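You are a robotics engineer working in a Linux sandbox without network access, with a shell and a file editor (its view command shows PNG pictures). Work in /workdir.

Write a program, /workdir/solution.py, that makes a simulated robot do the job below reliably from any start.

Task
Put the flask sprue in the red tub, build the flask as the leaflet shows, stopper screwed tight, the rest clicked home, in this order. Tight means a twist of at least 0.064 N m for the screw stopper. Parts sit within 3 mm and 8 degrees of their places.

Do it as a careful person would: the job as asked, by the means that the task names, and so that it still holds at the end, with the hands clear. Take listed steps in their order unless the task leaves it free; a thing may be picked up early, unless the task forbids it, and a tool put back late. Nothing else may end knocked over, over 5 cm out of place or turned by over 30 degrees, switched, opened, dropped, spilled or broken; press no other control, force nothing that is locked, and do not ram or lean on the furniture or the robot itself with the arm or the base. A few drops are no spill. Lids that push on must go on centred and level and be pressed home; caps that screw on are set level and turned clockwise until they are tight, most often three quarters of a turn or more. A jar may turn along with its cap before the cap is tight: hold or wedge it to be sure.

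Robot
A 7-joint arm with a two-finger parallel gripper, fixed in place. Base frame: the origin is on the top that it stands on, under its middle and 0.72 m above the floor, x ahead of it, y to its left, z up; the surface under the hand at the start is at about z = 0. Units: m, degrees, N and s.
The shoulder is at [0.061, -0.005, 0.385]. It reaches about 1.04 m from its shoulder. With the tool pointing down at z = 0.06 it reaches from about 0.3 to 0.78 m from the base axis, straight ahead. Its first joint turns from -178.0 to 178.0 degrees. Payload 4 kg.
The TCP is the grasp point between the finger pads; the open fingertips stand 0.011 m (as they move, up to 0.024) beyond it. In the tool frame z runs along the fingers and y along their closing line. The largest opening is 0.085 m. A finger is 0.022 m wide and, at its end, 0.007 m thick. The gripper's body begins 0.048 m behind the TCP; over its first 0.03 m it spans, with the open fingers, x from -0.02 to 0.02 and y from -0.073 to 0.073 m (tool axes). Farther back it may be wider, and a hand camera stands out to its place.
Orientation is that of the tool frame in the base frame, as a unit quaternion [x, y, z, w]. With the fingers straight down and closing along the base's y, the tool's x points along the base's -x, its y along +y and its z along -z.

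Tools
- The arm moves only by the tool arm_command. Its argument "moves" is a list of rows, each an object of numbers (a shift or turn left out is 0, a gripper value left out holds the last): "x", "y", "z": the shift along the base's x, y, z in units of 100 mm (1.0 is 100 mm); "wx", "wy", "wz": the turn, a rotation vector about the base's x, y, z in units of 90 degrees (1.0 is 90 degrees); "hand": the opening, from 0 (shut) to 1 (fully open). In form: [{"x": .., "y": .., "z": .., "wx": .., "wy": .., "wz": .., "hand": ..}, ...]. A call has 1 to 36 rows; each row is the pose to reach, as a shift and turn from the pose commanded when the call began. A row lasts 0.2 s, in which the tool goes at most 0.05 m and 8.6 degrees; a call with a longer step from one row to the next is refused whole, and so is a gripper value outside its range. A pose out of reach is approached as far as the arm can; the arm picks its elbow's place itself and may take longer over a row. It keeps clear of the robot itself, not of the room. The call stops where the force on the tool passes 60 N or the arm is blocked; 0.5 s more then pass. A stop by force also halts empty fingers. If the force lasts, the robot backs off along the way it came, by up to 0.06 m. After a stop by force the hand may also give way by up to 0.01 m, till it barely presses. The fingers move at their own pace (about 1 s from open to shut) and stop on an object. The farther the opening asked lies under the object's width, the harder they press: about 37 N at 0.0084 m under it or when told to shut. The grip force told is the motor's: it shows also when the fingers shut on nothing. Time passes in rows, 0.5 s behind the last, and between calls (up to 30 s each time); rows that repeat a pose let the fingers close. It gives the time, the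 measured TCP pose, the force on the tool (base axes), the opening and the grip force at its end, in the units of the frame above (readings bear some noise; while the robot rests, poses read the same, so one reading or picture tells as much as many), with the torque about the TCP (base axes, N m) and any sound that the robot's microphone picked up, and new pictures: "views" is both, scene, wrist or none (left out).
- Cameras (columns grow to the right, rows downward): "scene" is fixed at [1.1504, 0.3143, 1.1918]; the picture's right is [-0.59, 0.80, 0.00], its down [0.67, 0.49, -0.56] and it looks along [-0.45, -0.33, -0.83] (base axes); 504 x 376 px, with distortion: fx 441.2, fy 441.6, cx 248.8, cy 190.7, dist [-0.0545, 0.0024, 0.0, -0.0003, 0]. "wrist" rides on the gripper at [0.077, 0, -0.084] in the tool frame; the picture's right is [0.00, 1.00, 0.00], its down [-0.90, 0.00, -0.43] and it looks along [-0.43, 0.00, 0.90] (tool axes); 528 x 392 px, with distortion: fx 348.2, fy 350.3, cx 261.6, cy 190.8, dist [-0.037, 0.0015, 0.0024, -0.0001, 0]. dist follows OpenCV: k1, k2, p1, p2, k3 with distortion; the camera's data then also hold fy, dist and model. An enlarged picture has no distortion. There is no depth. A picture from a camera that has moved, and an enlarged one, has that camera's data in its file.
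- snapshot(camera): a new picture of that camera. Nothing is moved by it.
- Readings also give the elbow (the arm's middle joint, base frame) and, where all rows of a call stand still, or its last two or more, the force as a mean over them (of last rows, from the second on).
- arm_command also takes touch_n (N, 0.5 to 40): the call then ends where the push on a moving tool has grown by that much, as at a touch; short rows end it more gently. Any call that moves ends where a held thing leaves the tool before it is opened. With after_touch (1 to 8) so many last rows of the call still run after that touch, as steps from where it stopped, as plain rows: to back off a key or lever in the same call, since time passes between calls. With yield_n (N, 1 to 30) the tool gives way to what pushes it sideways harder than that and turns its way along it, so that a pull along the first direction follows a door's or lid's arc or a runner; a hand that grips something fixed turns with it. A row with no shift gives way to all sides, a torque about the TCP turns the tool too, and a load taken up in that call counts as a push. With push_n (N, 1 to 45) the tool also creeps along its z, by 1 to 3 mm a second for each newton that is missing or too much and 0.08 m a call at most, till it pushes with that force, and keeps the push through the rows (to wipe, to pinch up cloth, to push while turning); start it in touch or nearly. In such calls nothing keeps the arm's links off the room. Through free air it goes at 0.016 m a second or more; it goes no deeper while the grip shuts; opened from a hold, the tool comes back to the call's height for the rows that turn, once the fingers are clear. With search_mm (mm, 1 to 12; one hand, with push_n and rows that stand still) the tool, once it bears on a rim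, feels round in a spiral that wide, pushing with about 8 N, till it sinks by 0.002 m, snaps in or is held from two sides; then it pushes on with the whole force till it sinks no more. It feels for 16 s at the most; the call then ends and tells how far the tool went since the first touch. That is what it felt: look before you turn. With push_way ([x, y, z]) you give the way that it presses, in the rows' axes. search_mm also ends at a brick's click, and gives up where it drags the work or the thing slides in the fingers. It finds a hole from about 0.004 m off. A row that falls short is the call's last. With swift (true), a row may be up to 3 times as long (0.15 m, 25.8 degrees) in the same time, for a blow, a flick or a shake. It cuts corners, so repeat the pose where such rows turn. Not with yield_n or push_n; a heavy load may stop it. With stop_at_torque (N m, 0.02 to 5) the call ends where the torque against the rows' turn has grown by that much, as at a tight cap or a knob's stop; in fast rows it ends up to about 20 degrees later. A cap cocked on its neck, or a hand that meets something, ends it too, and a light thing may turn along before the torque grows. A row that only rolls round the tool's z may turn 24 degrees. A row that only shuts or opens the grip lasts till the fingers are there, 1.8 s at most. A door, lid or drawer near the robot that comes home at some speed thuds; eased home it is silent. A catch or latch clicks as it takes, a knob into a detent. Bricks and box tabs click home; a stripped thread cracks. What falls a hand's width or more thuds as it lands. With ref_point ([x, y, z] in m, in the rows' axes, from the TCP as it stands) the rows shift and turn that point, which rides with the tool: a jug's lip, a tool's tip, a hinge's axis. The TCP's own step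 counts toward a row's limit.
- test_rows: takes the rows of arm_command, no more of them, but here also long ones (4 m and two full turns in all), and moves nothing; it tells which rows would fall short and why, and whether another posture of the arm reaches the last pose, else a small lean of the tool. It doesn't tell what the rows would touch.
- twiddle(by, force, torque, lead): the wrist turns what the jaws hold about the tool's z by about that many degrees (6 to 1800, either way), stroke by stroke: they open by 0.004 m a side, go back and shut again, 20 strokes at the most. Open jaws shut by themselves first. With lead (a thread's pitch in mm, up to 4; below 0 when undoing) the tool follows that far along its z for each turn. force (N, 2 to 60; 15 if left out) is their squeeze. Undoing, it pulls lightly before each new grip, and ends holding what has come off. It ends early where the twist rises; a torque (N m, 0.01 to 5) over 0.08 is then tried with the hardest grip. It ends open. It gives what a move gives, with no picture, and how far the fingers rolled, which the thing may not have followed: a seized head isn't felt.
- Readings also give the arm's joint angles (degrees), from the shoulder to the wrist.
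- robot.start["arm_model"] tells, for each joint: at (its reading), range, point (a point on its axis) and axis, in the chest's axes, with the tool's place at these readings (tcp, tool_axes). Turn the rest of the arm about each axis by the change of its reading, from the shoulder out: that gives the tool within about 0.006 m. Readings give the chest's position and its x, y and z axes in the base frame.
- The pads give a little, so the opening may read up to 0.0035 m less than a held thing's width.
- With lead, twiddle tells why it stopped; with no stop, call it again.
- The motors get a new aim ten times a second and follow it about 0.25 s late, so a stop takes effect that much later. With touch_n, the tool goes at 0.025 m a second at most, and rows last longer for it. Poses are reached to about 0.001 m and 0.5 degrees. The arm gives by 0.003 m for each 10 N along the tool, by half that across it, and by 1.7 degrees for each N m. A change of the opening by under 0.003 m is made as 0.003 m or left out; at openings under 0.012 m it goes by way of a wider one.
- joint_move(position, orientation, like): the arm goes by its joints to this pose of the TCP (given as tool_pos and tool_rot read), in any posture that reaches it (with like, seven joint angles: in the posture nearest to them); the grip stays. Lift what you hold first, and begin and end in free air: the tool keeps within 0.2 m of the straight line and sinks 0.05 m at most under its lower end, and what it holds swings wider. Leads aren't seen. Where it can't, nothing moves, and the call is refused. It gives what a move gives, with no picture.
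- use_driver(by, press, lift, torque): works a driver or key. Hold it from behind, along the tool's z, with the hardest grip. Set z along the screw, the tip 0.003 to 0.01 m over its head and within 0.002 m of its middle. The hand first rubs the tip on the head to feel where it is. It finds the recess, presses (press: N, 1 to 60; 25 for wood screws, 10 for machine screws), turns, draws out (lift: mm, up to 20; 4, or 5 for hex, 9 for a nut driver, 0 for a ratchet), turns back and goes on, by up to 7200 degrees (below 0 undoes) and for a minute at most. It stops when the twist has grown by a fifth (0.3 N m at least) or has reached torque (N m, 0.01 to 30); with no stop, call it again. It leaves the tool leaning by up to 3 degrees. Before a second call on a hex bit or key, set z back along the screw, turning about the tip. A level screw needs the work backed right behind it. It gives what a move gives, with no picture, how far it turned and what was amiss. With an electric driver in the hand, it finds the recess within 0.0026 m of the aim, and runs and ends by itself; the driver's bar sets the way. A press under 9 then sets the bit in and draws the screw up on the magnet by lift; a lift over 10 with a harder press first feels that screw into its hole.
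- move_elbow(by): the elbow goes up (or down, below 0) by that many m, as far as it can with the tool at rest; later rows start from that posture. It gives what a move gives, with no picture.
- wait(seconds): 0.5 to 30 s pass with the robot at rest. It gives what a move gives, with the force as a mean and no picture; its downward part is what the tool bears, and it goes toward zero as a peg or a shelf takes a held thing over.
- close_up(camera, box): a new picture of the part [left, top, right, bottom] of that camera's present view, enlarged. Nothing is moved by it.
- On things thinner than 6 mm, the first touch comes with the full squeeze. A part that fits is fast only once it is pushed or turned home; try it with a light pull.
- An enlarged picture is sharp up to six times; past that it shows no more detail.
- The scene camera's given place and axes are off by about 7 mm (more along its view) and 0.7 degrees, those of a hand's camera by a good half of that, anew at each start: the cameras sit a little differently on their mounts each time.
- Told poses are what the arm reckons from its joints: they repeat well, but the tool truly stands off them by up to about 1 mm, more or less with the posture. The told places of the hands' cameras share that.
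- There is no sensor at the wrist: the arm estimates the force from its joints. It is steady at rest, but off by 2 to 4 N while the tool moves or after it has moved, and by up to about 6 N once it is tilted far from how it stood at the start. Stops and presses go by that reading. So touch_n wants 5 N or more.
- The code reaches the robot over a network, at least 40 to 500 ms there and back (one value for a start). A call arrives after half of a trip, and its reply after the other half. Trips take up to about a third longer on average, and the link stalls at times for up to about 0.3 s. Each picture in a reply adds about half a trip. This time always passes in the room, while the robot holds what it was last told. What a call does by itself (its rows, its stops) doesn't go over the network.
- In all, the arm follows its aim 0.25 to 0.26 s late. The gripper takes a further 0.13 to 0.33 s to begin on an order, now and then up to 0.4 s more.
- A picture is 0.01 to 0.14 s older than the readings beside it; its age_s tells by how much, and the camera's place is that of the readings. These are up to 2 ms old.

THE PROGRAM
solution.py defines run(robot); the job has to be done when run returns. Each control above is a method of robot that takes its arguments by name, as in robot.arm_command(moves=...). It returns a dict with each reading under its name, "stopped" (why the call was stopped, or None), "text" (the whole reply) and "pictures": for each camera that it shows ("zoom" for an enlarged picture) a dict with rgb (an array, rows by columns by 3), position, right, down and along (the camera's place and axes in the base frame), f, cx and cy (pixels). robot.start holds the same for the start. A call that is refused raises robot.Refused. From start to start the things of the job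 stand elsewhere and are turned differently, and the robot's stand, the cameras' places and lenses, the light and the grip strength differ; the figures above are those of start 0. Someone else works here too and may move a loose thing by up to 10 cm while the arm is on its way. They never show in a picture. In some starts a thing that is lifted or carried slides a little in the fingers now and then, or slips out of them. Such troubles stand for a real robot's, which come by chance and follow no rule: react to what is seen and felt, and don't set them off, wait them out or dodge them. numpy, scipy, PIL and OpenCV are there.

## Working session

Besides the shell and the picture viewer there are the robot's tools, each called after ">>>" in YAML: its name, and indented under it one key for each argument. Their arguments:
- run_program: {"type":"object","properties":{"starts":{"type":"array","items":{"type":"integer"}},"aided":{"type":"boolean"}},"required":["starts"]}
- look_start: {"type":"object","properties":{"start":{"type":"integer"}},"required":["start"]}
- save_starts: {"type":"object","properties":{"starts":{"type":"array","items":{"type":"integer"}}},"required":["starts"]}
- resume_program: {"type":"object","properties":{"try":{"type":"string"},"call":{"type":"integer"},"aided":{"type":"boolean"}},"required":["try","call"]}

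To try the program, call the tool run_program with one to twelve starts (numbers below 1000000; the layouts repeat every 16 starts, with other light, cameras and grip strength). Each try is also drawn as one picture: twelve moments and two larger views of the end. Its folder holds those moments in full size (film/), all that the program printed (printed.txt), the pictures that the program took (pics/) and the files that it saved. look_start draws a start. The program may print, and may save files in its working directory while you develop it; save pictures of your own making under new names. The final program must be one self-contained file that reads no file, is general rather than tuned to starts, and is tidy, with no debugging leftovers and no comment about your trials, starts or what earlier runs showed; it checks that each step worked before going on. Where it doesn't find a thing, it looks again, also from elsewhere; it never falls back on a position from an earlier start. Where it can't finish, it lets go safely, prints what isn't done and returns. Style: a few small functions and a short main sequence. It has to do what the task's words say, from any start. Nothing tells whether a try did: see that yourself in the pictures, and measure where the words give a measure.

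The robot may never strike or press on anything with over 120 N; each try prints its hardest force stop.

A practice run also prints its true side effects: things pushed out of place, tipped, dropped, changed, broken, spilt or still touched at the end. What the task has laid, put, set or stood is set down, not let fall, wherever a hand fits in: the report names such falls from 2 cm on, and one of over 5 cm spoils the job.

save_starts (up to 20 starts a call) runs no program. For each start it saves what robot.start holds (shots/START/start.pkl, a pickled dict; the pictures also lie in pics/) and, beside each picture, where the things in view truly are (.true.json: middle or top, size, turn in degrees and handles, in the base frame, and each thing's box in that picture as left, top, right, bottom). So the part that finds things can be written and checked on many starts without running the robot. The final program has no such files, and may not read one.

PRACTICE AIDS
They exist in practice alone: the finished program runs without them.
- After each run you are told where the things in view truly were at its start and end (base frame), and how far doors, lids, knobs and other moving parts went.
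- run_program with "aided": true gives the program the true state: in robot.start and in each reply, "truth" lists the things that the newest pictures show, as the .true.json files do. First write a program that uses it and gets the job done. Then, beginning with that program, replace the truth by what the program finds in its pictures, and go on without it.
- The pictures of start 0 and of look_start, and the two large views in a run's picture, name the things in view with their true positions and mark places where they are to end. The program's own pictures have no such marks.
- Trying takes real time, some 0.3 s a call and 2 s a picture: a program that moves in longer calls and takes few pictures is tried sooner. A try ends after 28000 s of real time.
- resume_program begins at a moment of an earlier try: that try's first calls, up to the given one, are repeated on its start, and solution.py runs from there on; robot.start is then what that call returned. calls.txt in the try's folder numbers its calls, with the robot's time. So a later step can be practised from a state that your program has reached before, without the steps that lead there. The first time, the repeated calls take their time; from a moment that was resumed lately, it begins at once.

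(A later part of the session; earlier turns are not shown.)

```bash
cd /workdir && cat src/40_see.py src/45_find.py
```

```text
# ---------------------------------------------------------------- pictures

CELL = 0.002
ROUND = np.array([heading(angle) for angle in range(0, 360, 20)])


class View:
    """A picture with its camera, whose mount is corrected by what the arm has measured."""

    def __init__(self, picture, arm):
        self.picture, self.rgb, self.known = picture, picture["rgb"].astype(np.float32), {}
        self.tones = tones(cv2.GaussianBlur(self.rgb, (0, 0), 0.7))
        arm.wood = wood_tone(self.tones) if arm.wood is None else arm.wood
        self.tones -= arm.wood
        self.remount(arm.mount)
        self.free = np.ones(self.rgb.shape[:2], np.float32)
        for block in finger_blocks(arm.opening):
            corners = self.project(arm.position + block @ arm.axes.T)
            cv2.fillConvexPoly(self.free, cv2.convexHull(corners.astype(np.int32)), 0.0)

    def remount(self, mount):
        told = Rotation.from_matrix(np.column_stack([self.picture[key] for key in ("right", "down", "along")]))
        self.origin = self.picture["position"] + told.apply(mount[:3])
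        self.axes = (told * Rotation.from_rotvec(mount[3:])).as_matrix()
        return self

    def project(self, points):
        seen = (points - self.origin) @ self.axes
        return seen[..., :2] / np.maximum(seen[..., 2:], 0.01) * self.picture["f"] + [self.picture["cx"], self.picture["cy"]]

    def on_level(self, pixels, height):
        rays = (pixels - [self.picture["cx"], self.picture["cy"]]) / self.picture["f"] @ self.axes[:, :2].T + self.axes[:, 2]
        return self.origin + rays * (height - self.origin[2]) / rays[..., 2:]

    def likeness(self, colour):
        """For each pixel, from 0 to 1, how well it has this colour."""
        if colour not in self.known:
            low, high = np.float32(COLOURS[colour]).T
            off = np.maximum(np.maximum(low - self.tones, self.tones - high), 0) / np.float32([0.25, 0.05, 0.06])
            self.known[colour] = np.exp(-(off * off).sum(axis=2)) * self.free
        return self.known[colour]

    def sample(self, image, points):
        """The image's values at a two-dimensional array of points; zero outside the picture."""
        return cv2.remap(image, self.project(points).astype(np.float32), None, cv2.INTER_LINEAR)


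def finger_blocks(opening):
    """The corners, in the tool frame, of blocks that cover the pads and their links."""
    half, tip = opening / 2, fingertip(opening)
    pad = [(0.011, half - 0.001, half + 0.009, tip), (0.012, half - 0.001, half + 0.0145, tip - 0.006),
           (0.012, half - 0.001, half + 0.0145, tip - 0.04)]
    link = [(0.012, half + 0.006, half + 0.018, tip - 0.018), (0.018, half + 0.004, half + 0.034, tip - 0.042),
            (0.02, 0.008, half + 0.04, -0.06)]
    return [np.array([(x * deep, side * y, z) for deep, *ys, z in block for y in ys for x in (-1, 1)])
            for block in (pad, link) for side in (-1, 1)]


def tones(rgb):
    """Brightness, redness and blueness, as logarithms."""
    red, green, blue = np.moveaxis(np.log(rgb + 8.0), -1, 0)
    return np.stack([green, red - green, blue - green], axis=-1)


def wood_tone(picture):
    """The tones of the table in a picture of it: those of the warmest colour that fills much of its brighter half."""
    pixels = picture.reshape(-1, 3)
    bright = pixels[pixels[:, 0] > np.median(pixels[:, 0])]
    warm = np.array_split(bright[np.argsort(bright[:, 1] - bright[:, 2])], 5)[3]
    return np.median(pixels[(np.abs(pixels - np.median(warm, axis=0)) < [0.5, 0.06, 0.08]).all(axis=1)], axis=0)


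def level_grid(low, high, height=0.0, cell=CELL):
    x, y = np.meshgrid(np.arange(low[0], high[0], cell), np.arange(low[1], high[1], cell))
    return np.stack([x, y, np.full_like(x, height)], axis=-1)


def hull(points):
    return cv2.convexHull(np.float32(points[:, :2]))


def inside(polygon, point):
    return cv2.pointPolygonTest(polygon, (float(point[0]), float(point[1])), True)


def find_table(views, spot, fixture):
    """The outline of the wooden top round this spot, as far as the views show it; square with the fixture, if that is known."""
    grid = level_grid(spot - 0.9, spot + 0.9, cell=0.006)
    wood = np.max([view.sample(view.likeness("wood") * (view.tones[..., 0] > -0.35), grid) for view in views], axis=0)
    patches = cv2.connectedComponents(cv2.morphologyEx(np.uint8(wood > 0.8), cv2.MORPH_OPEN, np.ones((5, 5))))[1]
    large = np.flatnonzero(np.bincount(patches[(np.linalg.norm(grid - spot, axis=2) < 0.55) & (patches > 0)]) > 500)
    points = np.vstack([spot + 0.05 * ROUND, grid[np.isin(patches, large)]])
    if fixture:
        points = points @ fixture.axes
        points = np.array(list(itertools.product(*zip(points.min(axis=0), points.max(axis=0))))) @ fixture.axes.T
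    return hull(points)


def next_station(table, views, blocks):
    """The pose, high up and well within the table's edges, that shows the most of what these views show least."""
    cells = np.array([cell for cell in level_grid((-1, -1), (1, 1), cell=0.04).reshape(-1, 3)
                      if inside(table, cell) > -0.1 and 0.15 < np.linalg.norm(cell) < 1.05])

    def shows(origin, axes):
        seen = (cells - origin) @ axes
        across, down = np.abs(seen[:, 0] / seen[:, 2]), seen[:, 1] / seen[:, 2]
        return (across < 0.65) & (down > -0.5) & (down < np.where(across < 0.3, 0.5, 0.12))

    def merit(pose):
        eye = pose[0] + pose[1] @ CAMERA_AT
        again = any(np.linalg.norm(eye - view.origin) < 0.07 for view in views)
        return wanted @ shows(eye, pose[1] @ CAMERA_AXES) + 800 * min(inside(table, eye) - 0.17, 0.0) - 300 * again

    wanted = 0.25 ** sum(shows(view.origin, view.axes).astype(int) for view in views) * np.ones(len(cells))
    poses = [(SHOULDER * [1, 1, 0] + out * heading(swing) + 0.42 * UP, attitude(swing, lean))
             for out, lean in ((0.29, 0), (0.34, 10), (0.39, 15), (0.5, 20), (0.61, 20), (0.72, 25)) for swing in range(-150, 151, 6)]
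    return next(pose for pose in sorted(poses, key=merit, reverse=True) if room(*pose, 0.085, blocks) > 0.035)


# ---------------------------------------------------------------- fitting outlines

def outline(section, eye):
    """The visible creases and limbs of a turned part, as points and tangents in its own frame."""
    points, tangents, sides = [], [], np.roll(section, -1, axis=0) - section
    for (r, z), before, (wider, higher) in zip(section, np.roll(sides, 1, axis=0), sides):
        outs = np.array([heading(angle) for angle in np.linspace(0, 360, int(3000 * r), endpoint=False)]).reshape(-1, 3)
        facing = [up * (outs @ eye - r) - out * (eye[2] - z) for out, up in (before, (wider, higher))]
        outs = outs[(facing[0] * facing[1] < 0) | (abs(wrap(bearing((wider, higher)) - bearing(before))) > 25)]
        points += list(r * outs + z * UP)
        tangents += list(np.cross(UP, outs))
        cosine = (r + wider / higher * (eye[2] - z)) / (np.hypot(*eye[:2]) + 1e-6) if r > 0 and higher > 0 else 1.0
        for side in (-1, 1) if abs(cosine) < 1 else ():
            out = heading(bearing(eye) + side * np.degrees(np.arccos(cosine)))
            for up in np.arange(0.001, higher, 0.002):
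                points.append((r + wider / higher * up) * out + (z + up) * UP)
                tangents.append(UP + wider / higher * out)
    points, solid = np.array(points), np.zeros((1100, 300), np.uint8)
    solid = cv2.erode(cv2.fillPoly(solid, [np.int32(section * 5000 + [0, 5])], 1), np.ones((3, 3)))
    sight = (eye - points) / np.linalg.norm(eye - points, axis=1, keepdims=True)
    rays = points[:, None] + sight[:, None] * np.linspace(0.022, 0.46, 120)[:, None] ** 2
    places = np.stack([np.hypot(rays[..., 0], rays[..., 1]), rays[..., 2] + 0.001], axis=-1) * 5000
    seen = ~cv2.remap(solid, places.astype(np.float32), None, cv2.INTER_NEAREST).any(axis=1)
    return points[seen], np.array(tangents)[seen]


def edge_scores(view, section, thing, twists, blur):
    """For each small twist (shift, turn) of the thing: how well its outline then lies on edges of the picture."""
    points, tangents = (local @ thing.axes.T for local in outline(section, (view.origin - thing.at) @ thing.axes))
    free = view.sample(view.free, (thing.at + points)[None])[0] > 0.99 if len(points) else []
    if sum(free) <= 0.25 * len(free):
        return np.zeros(len(twists))
    points, tangents = points[free], tangents[free]
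    along = view.project(thing.at + points + 1e-4 * tangents) - view.project(thing.at + points)
    u, v = (along / np.linalg.norm(along, axis=1, keepdims=True)).T
    smooth = cv2.GaussianBlur(tones(view.rgb), (0, 0), blur) * np.float32([0.3, 0.45, 0.45]) * blur
    right, down = cv2.Sobel(smooth, -1, 1, 0), cv2.Sobel(smooth, -1, 0, 1)
    tensor = np.dstack([(right * right).sum(2), (right * down).sum(2), (down * down).sum(2)])
    arms = points - thing.axes[:, 2] * section[:, 1].max() / 2
    moved = thing.at + points + twists[:, None, :3] + np.cross(twists[:, None, 3:], arms)
    contrast = np.sqrt(np.abs((view.sample(tensor, moved) * np.c_[v * v, -2 * u * v, u * u]).sum(axis=2)))
    return (contrast / (contrast + 0.12)).mean(axis=1)


def fit(views, section, thing, freedoms):
    """The pose, within these twists either way, at which the outline fits best, and how well it stands out."""
    pixel = np.linalg.norm(views[0].origin - thing.point(section[:, 1].max())) / views[0].picture["f"]
    freedoms, middle = np.array(freedoms, float), section[:, 1].max() / 2

    def scores(twists, blur):
        return np.mean([edge_scores(view, section, thing, twists, max(1.0, blur / pixel)) for view in views], axis=0)

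    for steps, scale in ((7 if len(freedoms) < 3 else 4, 1.0), (3, 0.25), (2, 0.07), (2, 0.02)):
        twists = np.array(list(itertools.product(np.linspace(-scale, scale, 2 * steps + 1), repeat=len(freedoms)))) @ freedoms
        best = twists[np.argmax(scores(twists, 0.5 * np.abs(twists[:, :3]).max() / steps) - 1e-3 * np.linalg.norm(twists, axis=1))]
        thing = twisted(thing, middle, best)
    around = scores(np.array(shifts(*(size * heading(angle) for size in (0.0, 0.004, 0.007) for angle in range(0, 360, 45)))), 0.0003)
    return thing, around[0] - around[8:].mean()


def twisted(thing, height, twist):
    """The thing after a small shift and a small turn about its axis's point at this height."""
    axes = Rotation.from_rotvec(twist[3:]).as_matrix() @ thing.axes
    return Thing(thing.point(height) + twist[:3] - height * axes[:, 2], axes=axes)


def shifts(*vectors):
    return [np.r_[vector, 0, 0, 0] for vector in vectors]


def turns(*vectors):
    return [np.r_[0, 0, 0, vector] for vector in vectors]


# ---------------------------------------------------------------- finding things

def square(half):
    return lambda ahead, left: np.maximum(np.abs(ahead), np.abs(left)) - half


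def ring(inner, outer):
    return lambda ahead, left: np.maximum(np.hypot(ahead, left) - outer, inner - np.hypot(ahead, left))


def side_view(part):
    """The shape of a part that lies on its side."""
    rim = part.section[np.flatnonzero(part.section[:, 1] == 0)[-1]:np.argmax(part.section[:, 1]) + 1]
    return lambda ahead, left: np.maximum(np.abs(left) - np.interp(ahead + part.height / 2, rim[:, 1], rim[:, 0]),
                                          np.abs(ahead) - part.height / 2)


def leaflet_foot(ahead, left):
    """The shape of the strip along the leaflet's lower edge; what lies behind it does not count."""
    return np.where(ahead > -0.03, np.maximum(ahead, np.abs(left) - 0.21), 1.0)


def matches(views, area, colour, level, shape, reach, yaws=(0.0,), count=1, margin=0.06):
    """The places (score, point, yaw) in the area where this shape, on this level, has the colour and stands out from the table."""
    corners = area.reshape(-1, 2)
    grid = level_grid(corners.min(axis=0) - 0.2, corners.max(axis=0) + 0.2, level)
    sums = np.float32([0.0, 0.0, 0.002])
    for view in views:
        weight = np.float32((view.origin[2] - level) / np.linalg.norm(view.origin - grid, axis=2, keepdims=True)) ** 8
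        glare = (view.tones[..., 0] > 0.2) & (view.likeness(colour) < 0.5) & (colour in ("red", "orange", "teal"))
        layers = np.dstack([view.likeness(colour), view.likeness("wood"), view.free]) * np.float32(1 - 0.9 * glare)[..., None]
        sums = sums + weight * view.sample(layers, grid)
    own, wood = sums[..., 0] / sums[..., 2], sums[..., 1] / sums[..., 2]
    reach, best, turned, found = np.ceil(reach / CELL + 6) * CELL, np.zeros_like(own), np.zeros_like(own), []
    for yaw in yaws:
        local = level_grid((-reach, -reach), (reach + CELL / 2,) * 2) @ turn(UP, yaw)
        outside = shape(local[..., 0], local[..., 1])
        core, rim = (mask / mask.sum() for mask in (outside < -0.0005, (outside > 0.003) & (outside < 0.011)))
        score = cv2.filter2D(own, -1, core - 0.7 * rim) * (0.6 + 0.4 * cv2.filter2D(wood, -1, rim))
        best, turned = np.maximum(best, score), np.where(score > best, yaw, turned)
    while len(found) < count and best.max() > 0.1:
        cell = np.unravel_index(np.argmax(best), best.shape)
        if inside(area, grid[cell]) > -margin:
            found.append((float(best[cell]), grid[cell] * [1, 1, 0], float(turned[cell])))
        best[np.linalg.norm(grid - grid[cell], axis=2) < 0.025] = -1.0
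    return found


FITTINGS = {
    "fixture": dict(colour="black", level=0.006, shape=square(0.065), reach=0.093, yaws=range(0, 90, 3), margin=-0.06),
    "tub": dict(colour="red", level=0.03, shape=square(0.056), reach=0.08, yaws=range(0, 90, 5), margin=0.12),
    "leaflet": dict(colour="paper", level=0.004, shape=leaflet_foot, reach=0.215, yaws=range(0, 360, 3), margin=-0.03),
}


def find_fittings(views, area, names):
    """The fixture, the tub and the leaflet, as far as the pictures show them."""
    return {name: Thing(at, yaw) for name in names for score, at, yaw in matches(views, area, **FITTINGS[name]) if score > 0.3}


def silhouette_score(views, part, thing):
    """How much more of the part's colour there is inside its silhouette than just round it."""
    skin = thing.at + (part.section[:, None, :1] * ROUND + part.section[:, None, 1:] * UP).reshape(-1, 3) @ thing.axes.T
    own, shown = np.zeros(3), np.ones(3)
    for view in views:
        rim = np.int32(hull(view.project(skin)).round())
        (left, top), (right, bottom) = np.maximum([rim.min(axis=(0, 1)) - 8, rim.max(axis=(0, 1)) + 8], 0)
        zones = np.zeros_like(view.free[top:bottom, left:right], np.uint8)
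        if zones.size:
            cv2.fillConvexPoly(cv2.polylines(zones, [rim - [left, top]], True, 1, 10), rim - [left, top], 2)
            own += np.bincount(zones.ravel(), view.likeness(part.colour)[top:bottom, left:right].ravel(), 3)
            shown += np.bincount(zones.ravel(), view.free[top:bottom, left:right].ravel(), 3)
    return (own / shown) @ [0, -1, 1]


def slide_to_silhouette(views, part, thing):
    """Slide and turn the thing over the table while its silhouette fits better; returns (score, thing)."""
    best = silhouette_score(views, part, thing), thing
    for step in part.radius * np.array([0.5, 0.5, 0.25, 0.25, 0.12, 0.12, 0.06]):
        tries = [twisted(best[1], part.height / 2, sign * twist) for twist in on_table(part, best[1], step) for sign in (1, -1)]
        best = max([best, *((silhouette_score(views, part, other), other) for other in tries)], key=lambda pair: pair[0])
    return best


def sightings(views, area, name, fallen, expected=()):
    """The likeliest places of a part, by its colour and then by its outline, as (score, name, thing, eye that saw it best).

    A hollow part that is upside down shows most edges of the upright one too, so that pose gets a head start.
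    """
    part = PARTS[name]
    widest = part.section[part.section[:, 0] > 0.8 * part.radius]
    outer, level = widest[np.argmax(widest[:, 1])]
    places = matches(views, area, part.colour, level, ring(part.section[:, 0].min() if part.aside else -1.0, outer), outer, count=3)
    guesses, found = [(score, Thing(at)) for score, at, _ in places], []
    if fallen and any(part.rests):
        lying = matches(views, area, part.colour, part.radius, side_view(part), np.hypot(part.radius, part.height / 2),
                        range(0, 360, 5), count=3 if part.height > 0.06 else 1)
        lying = [(score, at, yaw + by) for score, at, yaw in lying for by in range(0, 360, 60 if part.height < 0.06 else 180)]
        guesses = [slide_to_silhouette(views, part, resting(part, at, Thing(at, yaw, tilt, 61.0).axes))
                   for tilt in part.rests for _, at, yaw in (lying if tilt % 180 else places)]
    for score, thing in guesses + [(silhouette_score(views, part, thing), thing) for thing in expected]:
        top = thing.point(part.height)[None, None]
        near = sorted((view for view in views if view.sample(view.free, top)[0, 0] > 0.5), key=lambda view: np.linalg.norm(view.origin - top))
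        fits = [(*fit([view], part.section, thing, on_table(part, thing, 0.008)), view.origin) for view in near[:2]]
        if fits:
            thing, sharp, eye = max(fits, key=lambda entry: entry[1])
            found.append((score + 2 * sharp + 0.13 * (thing.axes[2, 2] < -0.7), name, thing, eye))
    return found


def on_table(part, thing, by):
    """The freedoms of a part that rests on a level surface."""
    return shifts([by, 0, 0], [0, by, 0]) + (turns([0, 0, by / (0.01 + part.height / 2)]) if thing.lying else [])


FLAT = {"fixture": ("black", "steel"), "foot": ("teal", "mint")}      # a fallen part of another colour can be seen on these


def hides(name, thing, point, eye):
    """Whether the thing takes up the place under this point, or stands between it and the eye."""
    spots, sight = np.array(columns(name, thing)), np.vstack([point * [1, 1, 0], np.linspace(point, eye, 40)])[:, None]
    return ((np.linalg.norm(sight[..., :2] - spots[:, :2], axis=2) < spots[:, 2] - 0.004) & (sight[..., 2] < spots[:, 3])).any()


def enter(seen, things, least=0.4):
    """Enter each part that is missing among the things, at its likeliest place that they leave open; returns their scores."""
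    scores = {}
    for score, name, thing, eye in sorted(seen, key=lambda entry: -entry[0]):
        middle, others = thing.point(PARTS[name].height / 2), [other for other in things if PARTS[name].colour in FLAT.get(other, COLOURS)]
        if score > least and name not in things and not any(hides(other, things[other], middle, eye) for other in others):
            things[name], scores[name] = thing, score
    return scores


def find_handle(views, shell):
    """The yaw at which a narrow bar of the shell's colour stands out from it, and how clearly."""
    yaws = np.arange(0.0, 360.0, 0.5)
    ahead, left = (np.array([heading(yaw + by) for yaw in yaws])[:, None] for by in (0, 90))
    bar = shell.at + 0.134 * UP + ahead * np.linspace(0.056, 0.078, 10)[:, None]
    scores = 0.0
    for view in views:
        colour = np.maximum(view.likeness("mint"), view.likeness("teal"))
        own, *beside = (np.mean([view.sample(colour, bar + by * left).mean(axis=1) for by in offsets], axis=0)
                        for offsets in (np.linspace(-0.007, 0.007, 8), np.linspace(0.008, 0.012, 4), np.linspace(-0.012, -0.008, 4)))
        scores += np.maximum(own - np.maximum(*beside), 0)
    near = np.abs(wrap(yaws - yaws[np.argmax(scores)])) < 8
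    return bearing(np.maximum(scores[near] - scores.max() / 2, 0) @ ahead[near, 0]), scores.max()


# ---------------------------------------------------------------- calibration

def bolts(x, y, yaw):
    return np.array([[x, y, 0.0093] + 0.0752 * heading(yaw + corner) for corner in (45, 135, 225, 315)])


def bright_spots(view):
    """The middles of the bright spots that are as large and as round as a bolt's head."""
    grey, scale = cv2.GaussianBlur(view.rgb.min(axis=2), (0, 0), 0.7), view.picture["f"] / view.origin[2]
    window = np.ones((int(0.016 * scale) | 1,) * 2)
    top, ground = cv2.dilate(grey, window), cv2.morphologyEx(grey, cv2.MORPH_OPEN, window)
    _, _, boxes, middles = cv2.connectedComponentsWithStats(np.uint8((grey > (top + ground) / 2) & (top > 1.5 * ground + 10)))
    return [middle for (_, _, wide, high, size), middle in zip(boxes, middles)
            if 25e-6 < size / scale ** 2 < 130e-6 and max(wide, high) < 1.5 * min(wide, high) and size > 0.55 * wide * high]


def calibrate(arm, fixture):
    """Measure the fixture and the camera's mount together, from the four bolts as seen from five poses."""
    seen, swing = [], bearing(fixture.at - SHOULDER)
    for aside, height, yaw in ((0.06, 0.31, -90), (0, 0.2, -90), (0, 0.2, 0), (0, 0.2, 90), (-0.06, 0.31, 90)):
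        travel(arm, fixture.at + aside * heading(swing + 90) + height * UP, attitude(swing + yaw), obstacles({}))
        view = arm.look(fixture.at, 0.19)
        seen += [(view, number, spot) for spot in bright_spots(view)
                 for number, bolt in enumerate(bolts(*fixture.at[:2], fixture.yaw))
                 if np.linalg.norm(view.on_level(spot, bolt[2]) - bolt) < 0.02]

    def misses(guess):
        pixels = [view.remount(guess[3:]).project(bolts(*guess[:3])[number]) - spot for view, number, spot in seen]
        return np.r_[np.ravel(pixels), guess[3:6] / 0.013, guess[6:] / 0.023]

    guess = np.r_[fixture.at[:2], fixture.yaw, arm.mount]
    for loss in ("soft_l1", "cauchy"):
        guess = least_squares(misses, guess, x_scale=[1e-3, 1e-3, 0.1] + [1e-3] * 6, loss=loss).x
    if (np.abs(misses(guess)[:-6].reshape(-1, 2)).max(axis=1, initial=0) < 1.5).sum() < 9:
        raise Trouble("the fixture's bolts were not seen")
    arm.mount = guess[3:]
    return Thing(np.r_[guess[:2], 0.0], guess[2])
```

```bash
cd /workdir && cat src/50_handle.py
```

```text
# ---------------------------------------------------------------- handling parts

class Bench:
    """What is known of the table, at whose middle the fixed camera looks: where the things are and which parts are built in."""

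    def __init__(self, robot):
        position, along = (np.array(robot.start["pictures"]["scene"][key]) for key in ("position", "along"))
        self.middle = position - along * position[2] / along[2]
        self.table = hull(self.middle + 0.12 * ROUND)
        self.things, self.built, self.may_lie = {}, [], {"shell", "sprue"}
        self.surveyed, self.sprue = False, "fast"

    def loose(self):
        return ["sprue"] * (self.sprue == "loose") + [name for name in ORDER if name not in self.built]

    def require(self, *names):
        for name in names:
            if name not in self.things:
                raise Trouble(f"the {name} was not found")

    def handle_yaw(self):
        """The leaflet shows the handle towards the fixture's edge that is on the reader's right."""
        edge = self.things["fixture"].yaw
        return edge + 90 * round((self.things["leaflet"].yaw + 90 - edge) / 90)

    def obstacles_for(self, name, but):
        """The obstacles, with the flask as high as it will be when this part's turn comes."""
        flask = Thing(self.things["fixture"].at + 0.014 * UP, self.handle_yaw())
        index = list(PARTS).index(name)
        return np.vstack([obstacles(self.things, but), columns("foot" if index < 4 else "liner" if index < 7 else "shell", flask)])


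def draw_in(arm, bench):
    """Bring the hand over the table and stand the upper arm upright, from where the arm can take any posture."""
    arm.move(np.r_[arm.position[:2], 0.42])
    swing = bearing(bench.middle - SHOULDER)
    twist = (arm.joints[0] + arm.joints[2] - swing) / 2
    arm.swing(np.array([swing + twist, 0.0, twist, 105.0, 0.0, 75.0, arm.joints[6]]))


def survey(arm, bench):
    """Look over the whole table for the things, from more places if one is missing."""
    things, views = bench.things, []
    for count in range(1, 19):
        travel(arm, *next_station(bench.table, views, obstacles(things)), obstacles(things), 0.085)
        views.append(arm.look())
        if count > 2 and "fixture" not in things:
            with contextlib.suppress(Trouble):
                things.update({name: calibrate(arm, thing) for name, thing in find_fittings(views, bench.table, ["fixture"]).items()})
        views = [view.remount(arm.mount) for view in views]
        if not bench.surveyed:
            bench.table = find_table(views, bench.middle, things.get("fixture"))
        if count in (10, 14, 18):
            things.update(find_fittings(views, bench.table, ["tub", "leaflet"]))
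            if all(name in things for name in FITTINGS) and find_loose(arm, bench, views, bench.may_lie if count < 18 else PARTS):
                break
    bench.require(*FITTINGS)
    bench.surveyed = True


def find_loose(arm, bench, views, fallen):
    """Find the loose parts anew; true if all are there. One in doubt gets a close look, and its next likeliest place if it fails that."""
    things = bench.things
    seen = [sighting for name in bench.loose() for sighting in sightings(views, bench.table, name, name in fallen)]
    for name in bench.loose():
        things.pop(name, None)
    while scores := enter(seen, things):
        seen = [(score, name, thing, eye) for score, name, thing, eye in seen
                if name not in scores or np.linalg.norm(thing.at - things[name].at) > 0.02 + PARTS[name].height]
        if scores.pop("shell", None) and things["shell"].upright:
            things["shell"] = Thing(things["shell"].at, find_handle(views, things["shell"])[0])
        for name in [name for name in scores if scores[name] < 0.8 or name in fallen]:
            try:
                look_for(arm, bench, name)
            except Trouble:
                del things[name]
    return all(name in things for name in bench.loose())


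def look_for(arm, bench, name):
    """Find the part again near where it was and see how it rests: in a wide picture, then in a close one."""
    part, things = PARTS[name], bench.things
    if not things[name].upright:
        bench.may_lie.add(name)
    travel(arm, *vantage(things[name].point(part.height / 2), 0.17 + part.height / 2, obstacles(things)), obstacles(things), 0.085)
    for size, least in ((1.0, 0.4), (max(2 * part.radius, part.height) + 0.05, 0.65)):
        spot, others = things[name].point(part.height / 2), {other: things[other] for other in things if other != name}
        view = arm.look(spot, size)
        raised = [twisted(thing, 0.0, *shifts(level * (view.origin - spot) / view.origin[2])) for level in (0.012, 0.025)
                  for thing in (things[name], Thing(spot * [1, 1, 0])) if perched(bench, name)]
        seen = sightings([view], hull(spot + 0.07 * ROUND), name, name in bench.may_lie, [things[name], *raised])
        if not enter(seen, others, least) or inside(bench.table, others[name].at) < -0.06:
            raise Trouble(f"the {name} is not where it was")
        things[name] = others[name]
    if perched(bench, name):
        measure_perch(arm, bench, name, view)


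def perched(bench, name):
    """Whether the part lies on the fixture or on the foot."""
    part, things = PARTS[name], bench.things
    flat = np.array([spot for other in FLAT if other in things and other != name for spot in columns(other, things[other])])
    return (np.linalg.norm(flat[:, :2] - things[name].point(part.height / 2)[:2], axis=1) < flat[:, 2] + 0.7 * part.radius).any()


def measure_perch(arm, bench, name, first):
    """Find the height and the tilt of a part that has landed on something, with a second view from the other side."""
    part, thing, blocks = PARTS[name], bench.things[name], obstacles(bench.things)
    spot, yaw = thing.point(part.height / 2), yaw_and_lean(arm.axes)[0]
    travel(arm, *vantage(spot, 0.17, blocks, yaw + np.arange(120, 241, 30)), blocks, 0.085)
    views = [first, arm.look(spot, max(2 * part.radius, part.height) + 0.05)]
    for by in (0.012, 0.004, 0.002):
        thing = fit(views, part.section, thing, shifts(*(by * np.eye(3))))[0]
        thing = fit(views, part.section, thing, shifts(by / 2 * UP) + turns([25 * by, 0, 0], [0, 25 * by, 0]))[0]
    bench.things[name] = thing


def locate(arm, name, thing, within=0.01):
    """Where the part is exactly, from a close look at where it should be."""
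    part = PARTS[name]
    view = arm.look(thing.point(part.tip), 2 * part.radius + 0.04)
    found, sharp = fit([view], part.section, thing, on_table(part, thing, within))
    if sharp < part.sharp or np.linalg.norm(found.point(part.tip) - thing.point(part.tip)) > 1.3 * within:
        raise Trouble(f"the {name} is not where it was")
    return found


def check_grip(arm):
    if not arm.gripping() or abs(arm.opening - PARTS[arm.holding].width) > 0.005:
        raise Trouble(f"the {arm.holding} is not held")


def pick_up(arm, bench, name, yaw, lean):
    part, things = PARTS[name], bench.things
    position, axes = grip_pose(part, things[name], yaw, lean)
    way = np.cross(axes[:, 1], heading(yaw_and_lean(axes)[0]))
    above = (max(0.04, part.height - part.tip + 0.015) if things[name].upright else 0.065) * way
    bench.may_lie.add(name)
    travel(arm, position + above, axes, obstacles(things), part.opening)
    things[name] = locate(arm, name, things[name])
    position, axes = grip_pose(part, things[name], yaw, lean)
    arm.settle(position + above - 0.005 * way, axes)
    arm.move(position, axes, step=0.005, touch_n=9)
    if (arm.position - position) @ way > 0.002:
        raise Trouble(f"the fingers met something on their way to the {name}")
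    if things[name].upright:
        things[name] = locate(arm, name, things[name], within=0.004)
    arm.move(*grip_pose(part, things[name], yaw, lean))
    arm.grip(max(part.width - (0.009 if part.height > 0.1 else 0.005), 0.0))
    arm.holding, arm.hold = name, things.pop(name).seen_from(arm.position, arm.axes)
    arm.hold.at[1] -= arm.hold.point(part.tip)[1] + part.aside
    arm.rise(0.03, step=0.008)
    check_grip(arm)


def measure_hold(arm):
    """See whether the part has slid down in the fingers."""
    part, thing = PARTS[arm.holding], arm.hold.carried_to(arm.position, arm.axes)
    view = arm.look(thing.point(part.tip), 2 * part.radius + 0.03)
    (_, unmoved), (found, sharp) = (fit([view], part.section, thing, shifts(by * UP, *(0.0012 * arm.axes.T[:2]))) for by in (0.0005, 0.007))
    if sharp > max(part.sharp, 1.4 * unmoved):
        arm.hold.at += arm.axes[2] * min(found.at[2] - thing.at[2], 0.0)


def measure_droop(arm):
    """See how far a long part that was lifted by its end has sagged in the fingers; it always does a little."""
    part, view = PARTS[arm.holding], arm.look()
    slides = np.array(shifts(*(arm.axes @ [x, 0, z] for x, z in itertools.product(np.linspace(-0.004, 0.004, 5), repeat=2))))

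    def sagged(by):
        hold = twisted(arm.hold, part.tip + 0.004, *turns([0, np.radians(by) * np.sign(arm.hold.axes[0, 2]), 0]))
        return edge_scores(view, part.section, hold.carried_to(arm.position, arm.axes), slides, 2.0).max() - 0.003 * abs(by - 7), hold

    arm.hold = max(map(sagged, range(-2, 35, 3)), key=lambda pair: pair[0])[1]


def underside(arm):
    """The height of the held part's underside, whichever way up it is."""
    held = arm.hold.carried_to(arm.position, arm.axes)
    return held.at[2] - (0.0 if held.upright else resting(PARTS[arm.holding], np.zeros(3), held.axes).at[2])


def lower(arm, height):
    """Lower the held part until it bears on something, or is a little under this height."""
    arm.rise(min(height - 0.003 - underside(arm), 0.0), step=0.004, touch_n=6)


def let_go(arm, bench):
    name, place = arm.holding, arm.hold.carried_to(arm.position, arm.axes)
    arm.grip(PARTS[name].opening)
    bench.things[name], arm.holding = Thing(place.at, place.yaw), None
    arm.rise(0.05, step=0.015)


def put_down(arm, bench, place):
    """Set the held part on the table. One that hangs askew in the fingers meets it early, with its edge."""
    name = arm.holding
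    position, axes = carrying(arm.hold, place)
    travel(arm, position + 0.035 * UP, axes, obstacles(bench.things))
    check_grip(arm)
    if PARTS[name].height > 0.1 and abs(arm.hold.axes[2, 2]) < 0.3:
        measure_droop(arm)
        position, axes = carrying(arm.hold, place)
        arm.move(position + 0.025 * UP, axes, step=0.01)
    lower(arm, -0.012)
    if underside(arm) > 0.005 + 0.25 * PARTS[name].radius:
        raise Trouble(f"something is in the way of the {name}")
    let_go(arm, bench)
    bench.things[name] = place
    look_for(arm, bench, name)


def make_room(arm, bench, name, spared=()):
    """Move the parts that keep the hand from this one, but not those spared; returns the grips that are then free."""
    things = bench.things

    def grips_without(*names):
        return grips(name, things[name], obstacles(things, but=[name, *names]))

    while not grips_without():
        near = {other: np.linalg.norm(things[other].at - things[name].point(PARTS[name].tip)) for other in bench.loose()
                if other in things and other not in (name, *spared)}
        near = [other for other in sorted(near, key=near.get) if near[other] < 0.3]
        if not grips_without(*near):
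            raise Trouble(f"the hand cannot get at the {name}")
        spared = (*spared, max(near, key=lambda other: len(grips_without(other))))
        stage(arm, bench, spared[-1], (*spared, name))
    return grips_without()


def stage(arm, bench, name, spared=()):
    """Set the part down where the hand can take it from above; elsewhere than now if it is in the way of those spared."""
    part, things = PARTS[name], bench.things
    for _, *grip in make_room(arm, bench, name, spared):
        hold = things[name].seen_from(*grip_pose(part, things[name], *grip))
        blocks = bench.obstacles_for(name, but=[] if spared else [name])
        place = free_place(name, hold, bench.table, blocks, near=[things[name].at, things["fixture"].at])
        if place:
            pick_up(arm, bench, name, *grip)
            return put_down(arm, bench, place)
    raise Trouble(f"there is no free place for the {name}")


def clear_fixture(arm, bench):
    """Move the parts that the hand could not get at beside the finished flask."""
    for index, name in enumerate(bench.loose()):
        if name in bench.things:
            thing, blocks = bench.things[name], bench.obstacles_for(name, but=bench.loose()[:index + 1])
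            near = np.linalg.norm(thing.at - bench.things["fixture"].at) < 0.1 + PARTS[name].radius
            if near and PARTS[name].height > 0.04 or not any(grip[0] > 0.6 * ENOUGH for grip in grips(name, thing, blocks)):
                stage(arm, bench, name)


def fetch(arm, bench, name, *goal):
    """Take the part from straight above, with a grip that also suits the goal, if there is one."""
    for _ in range(5):
        if name == "shell" and bench.things[name].upright:
            measure_shell(arm, bench, PARTS[name].height)
        free, *grip = best_grip(PARTS[name], [bench.things[name], *goal], obstacles(bench.things, but=[name]))
        if free > 0.6 * ENOUGH and bench.things[name].upright:
            return pick_up(arm, bench, name, *grip)
        stage(arm, bench, name)
    raise Trouble(f"the hand cannot get at the {name}")
```

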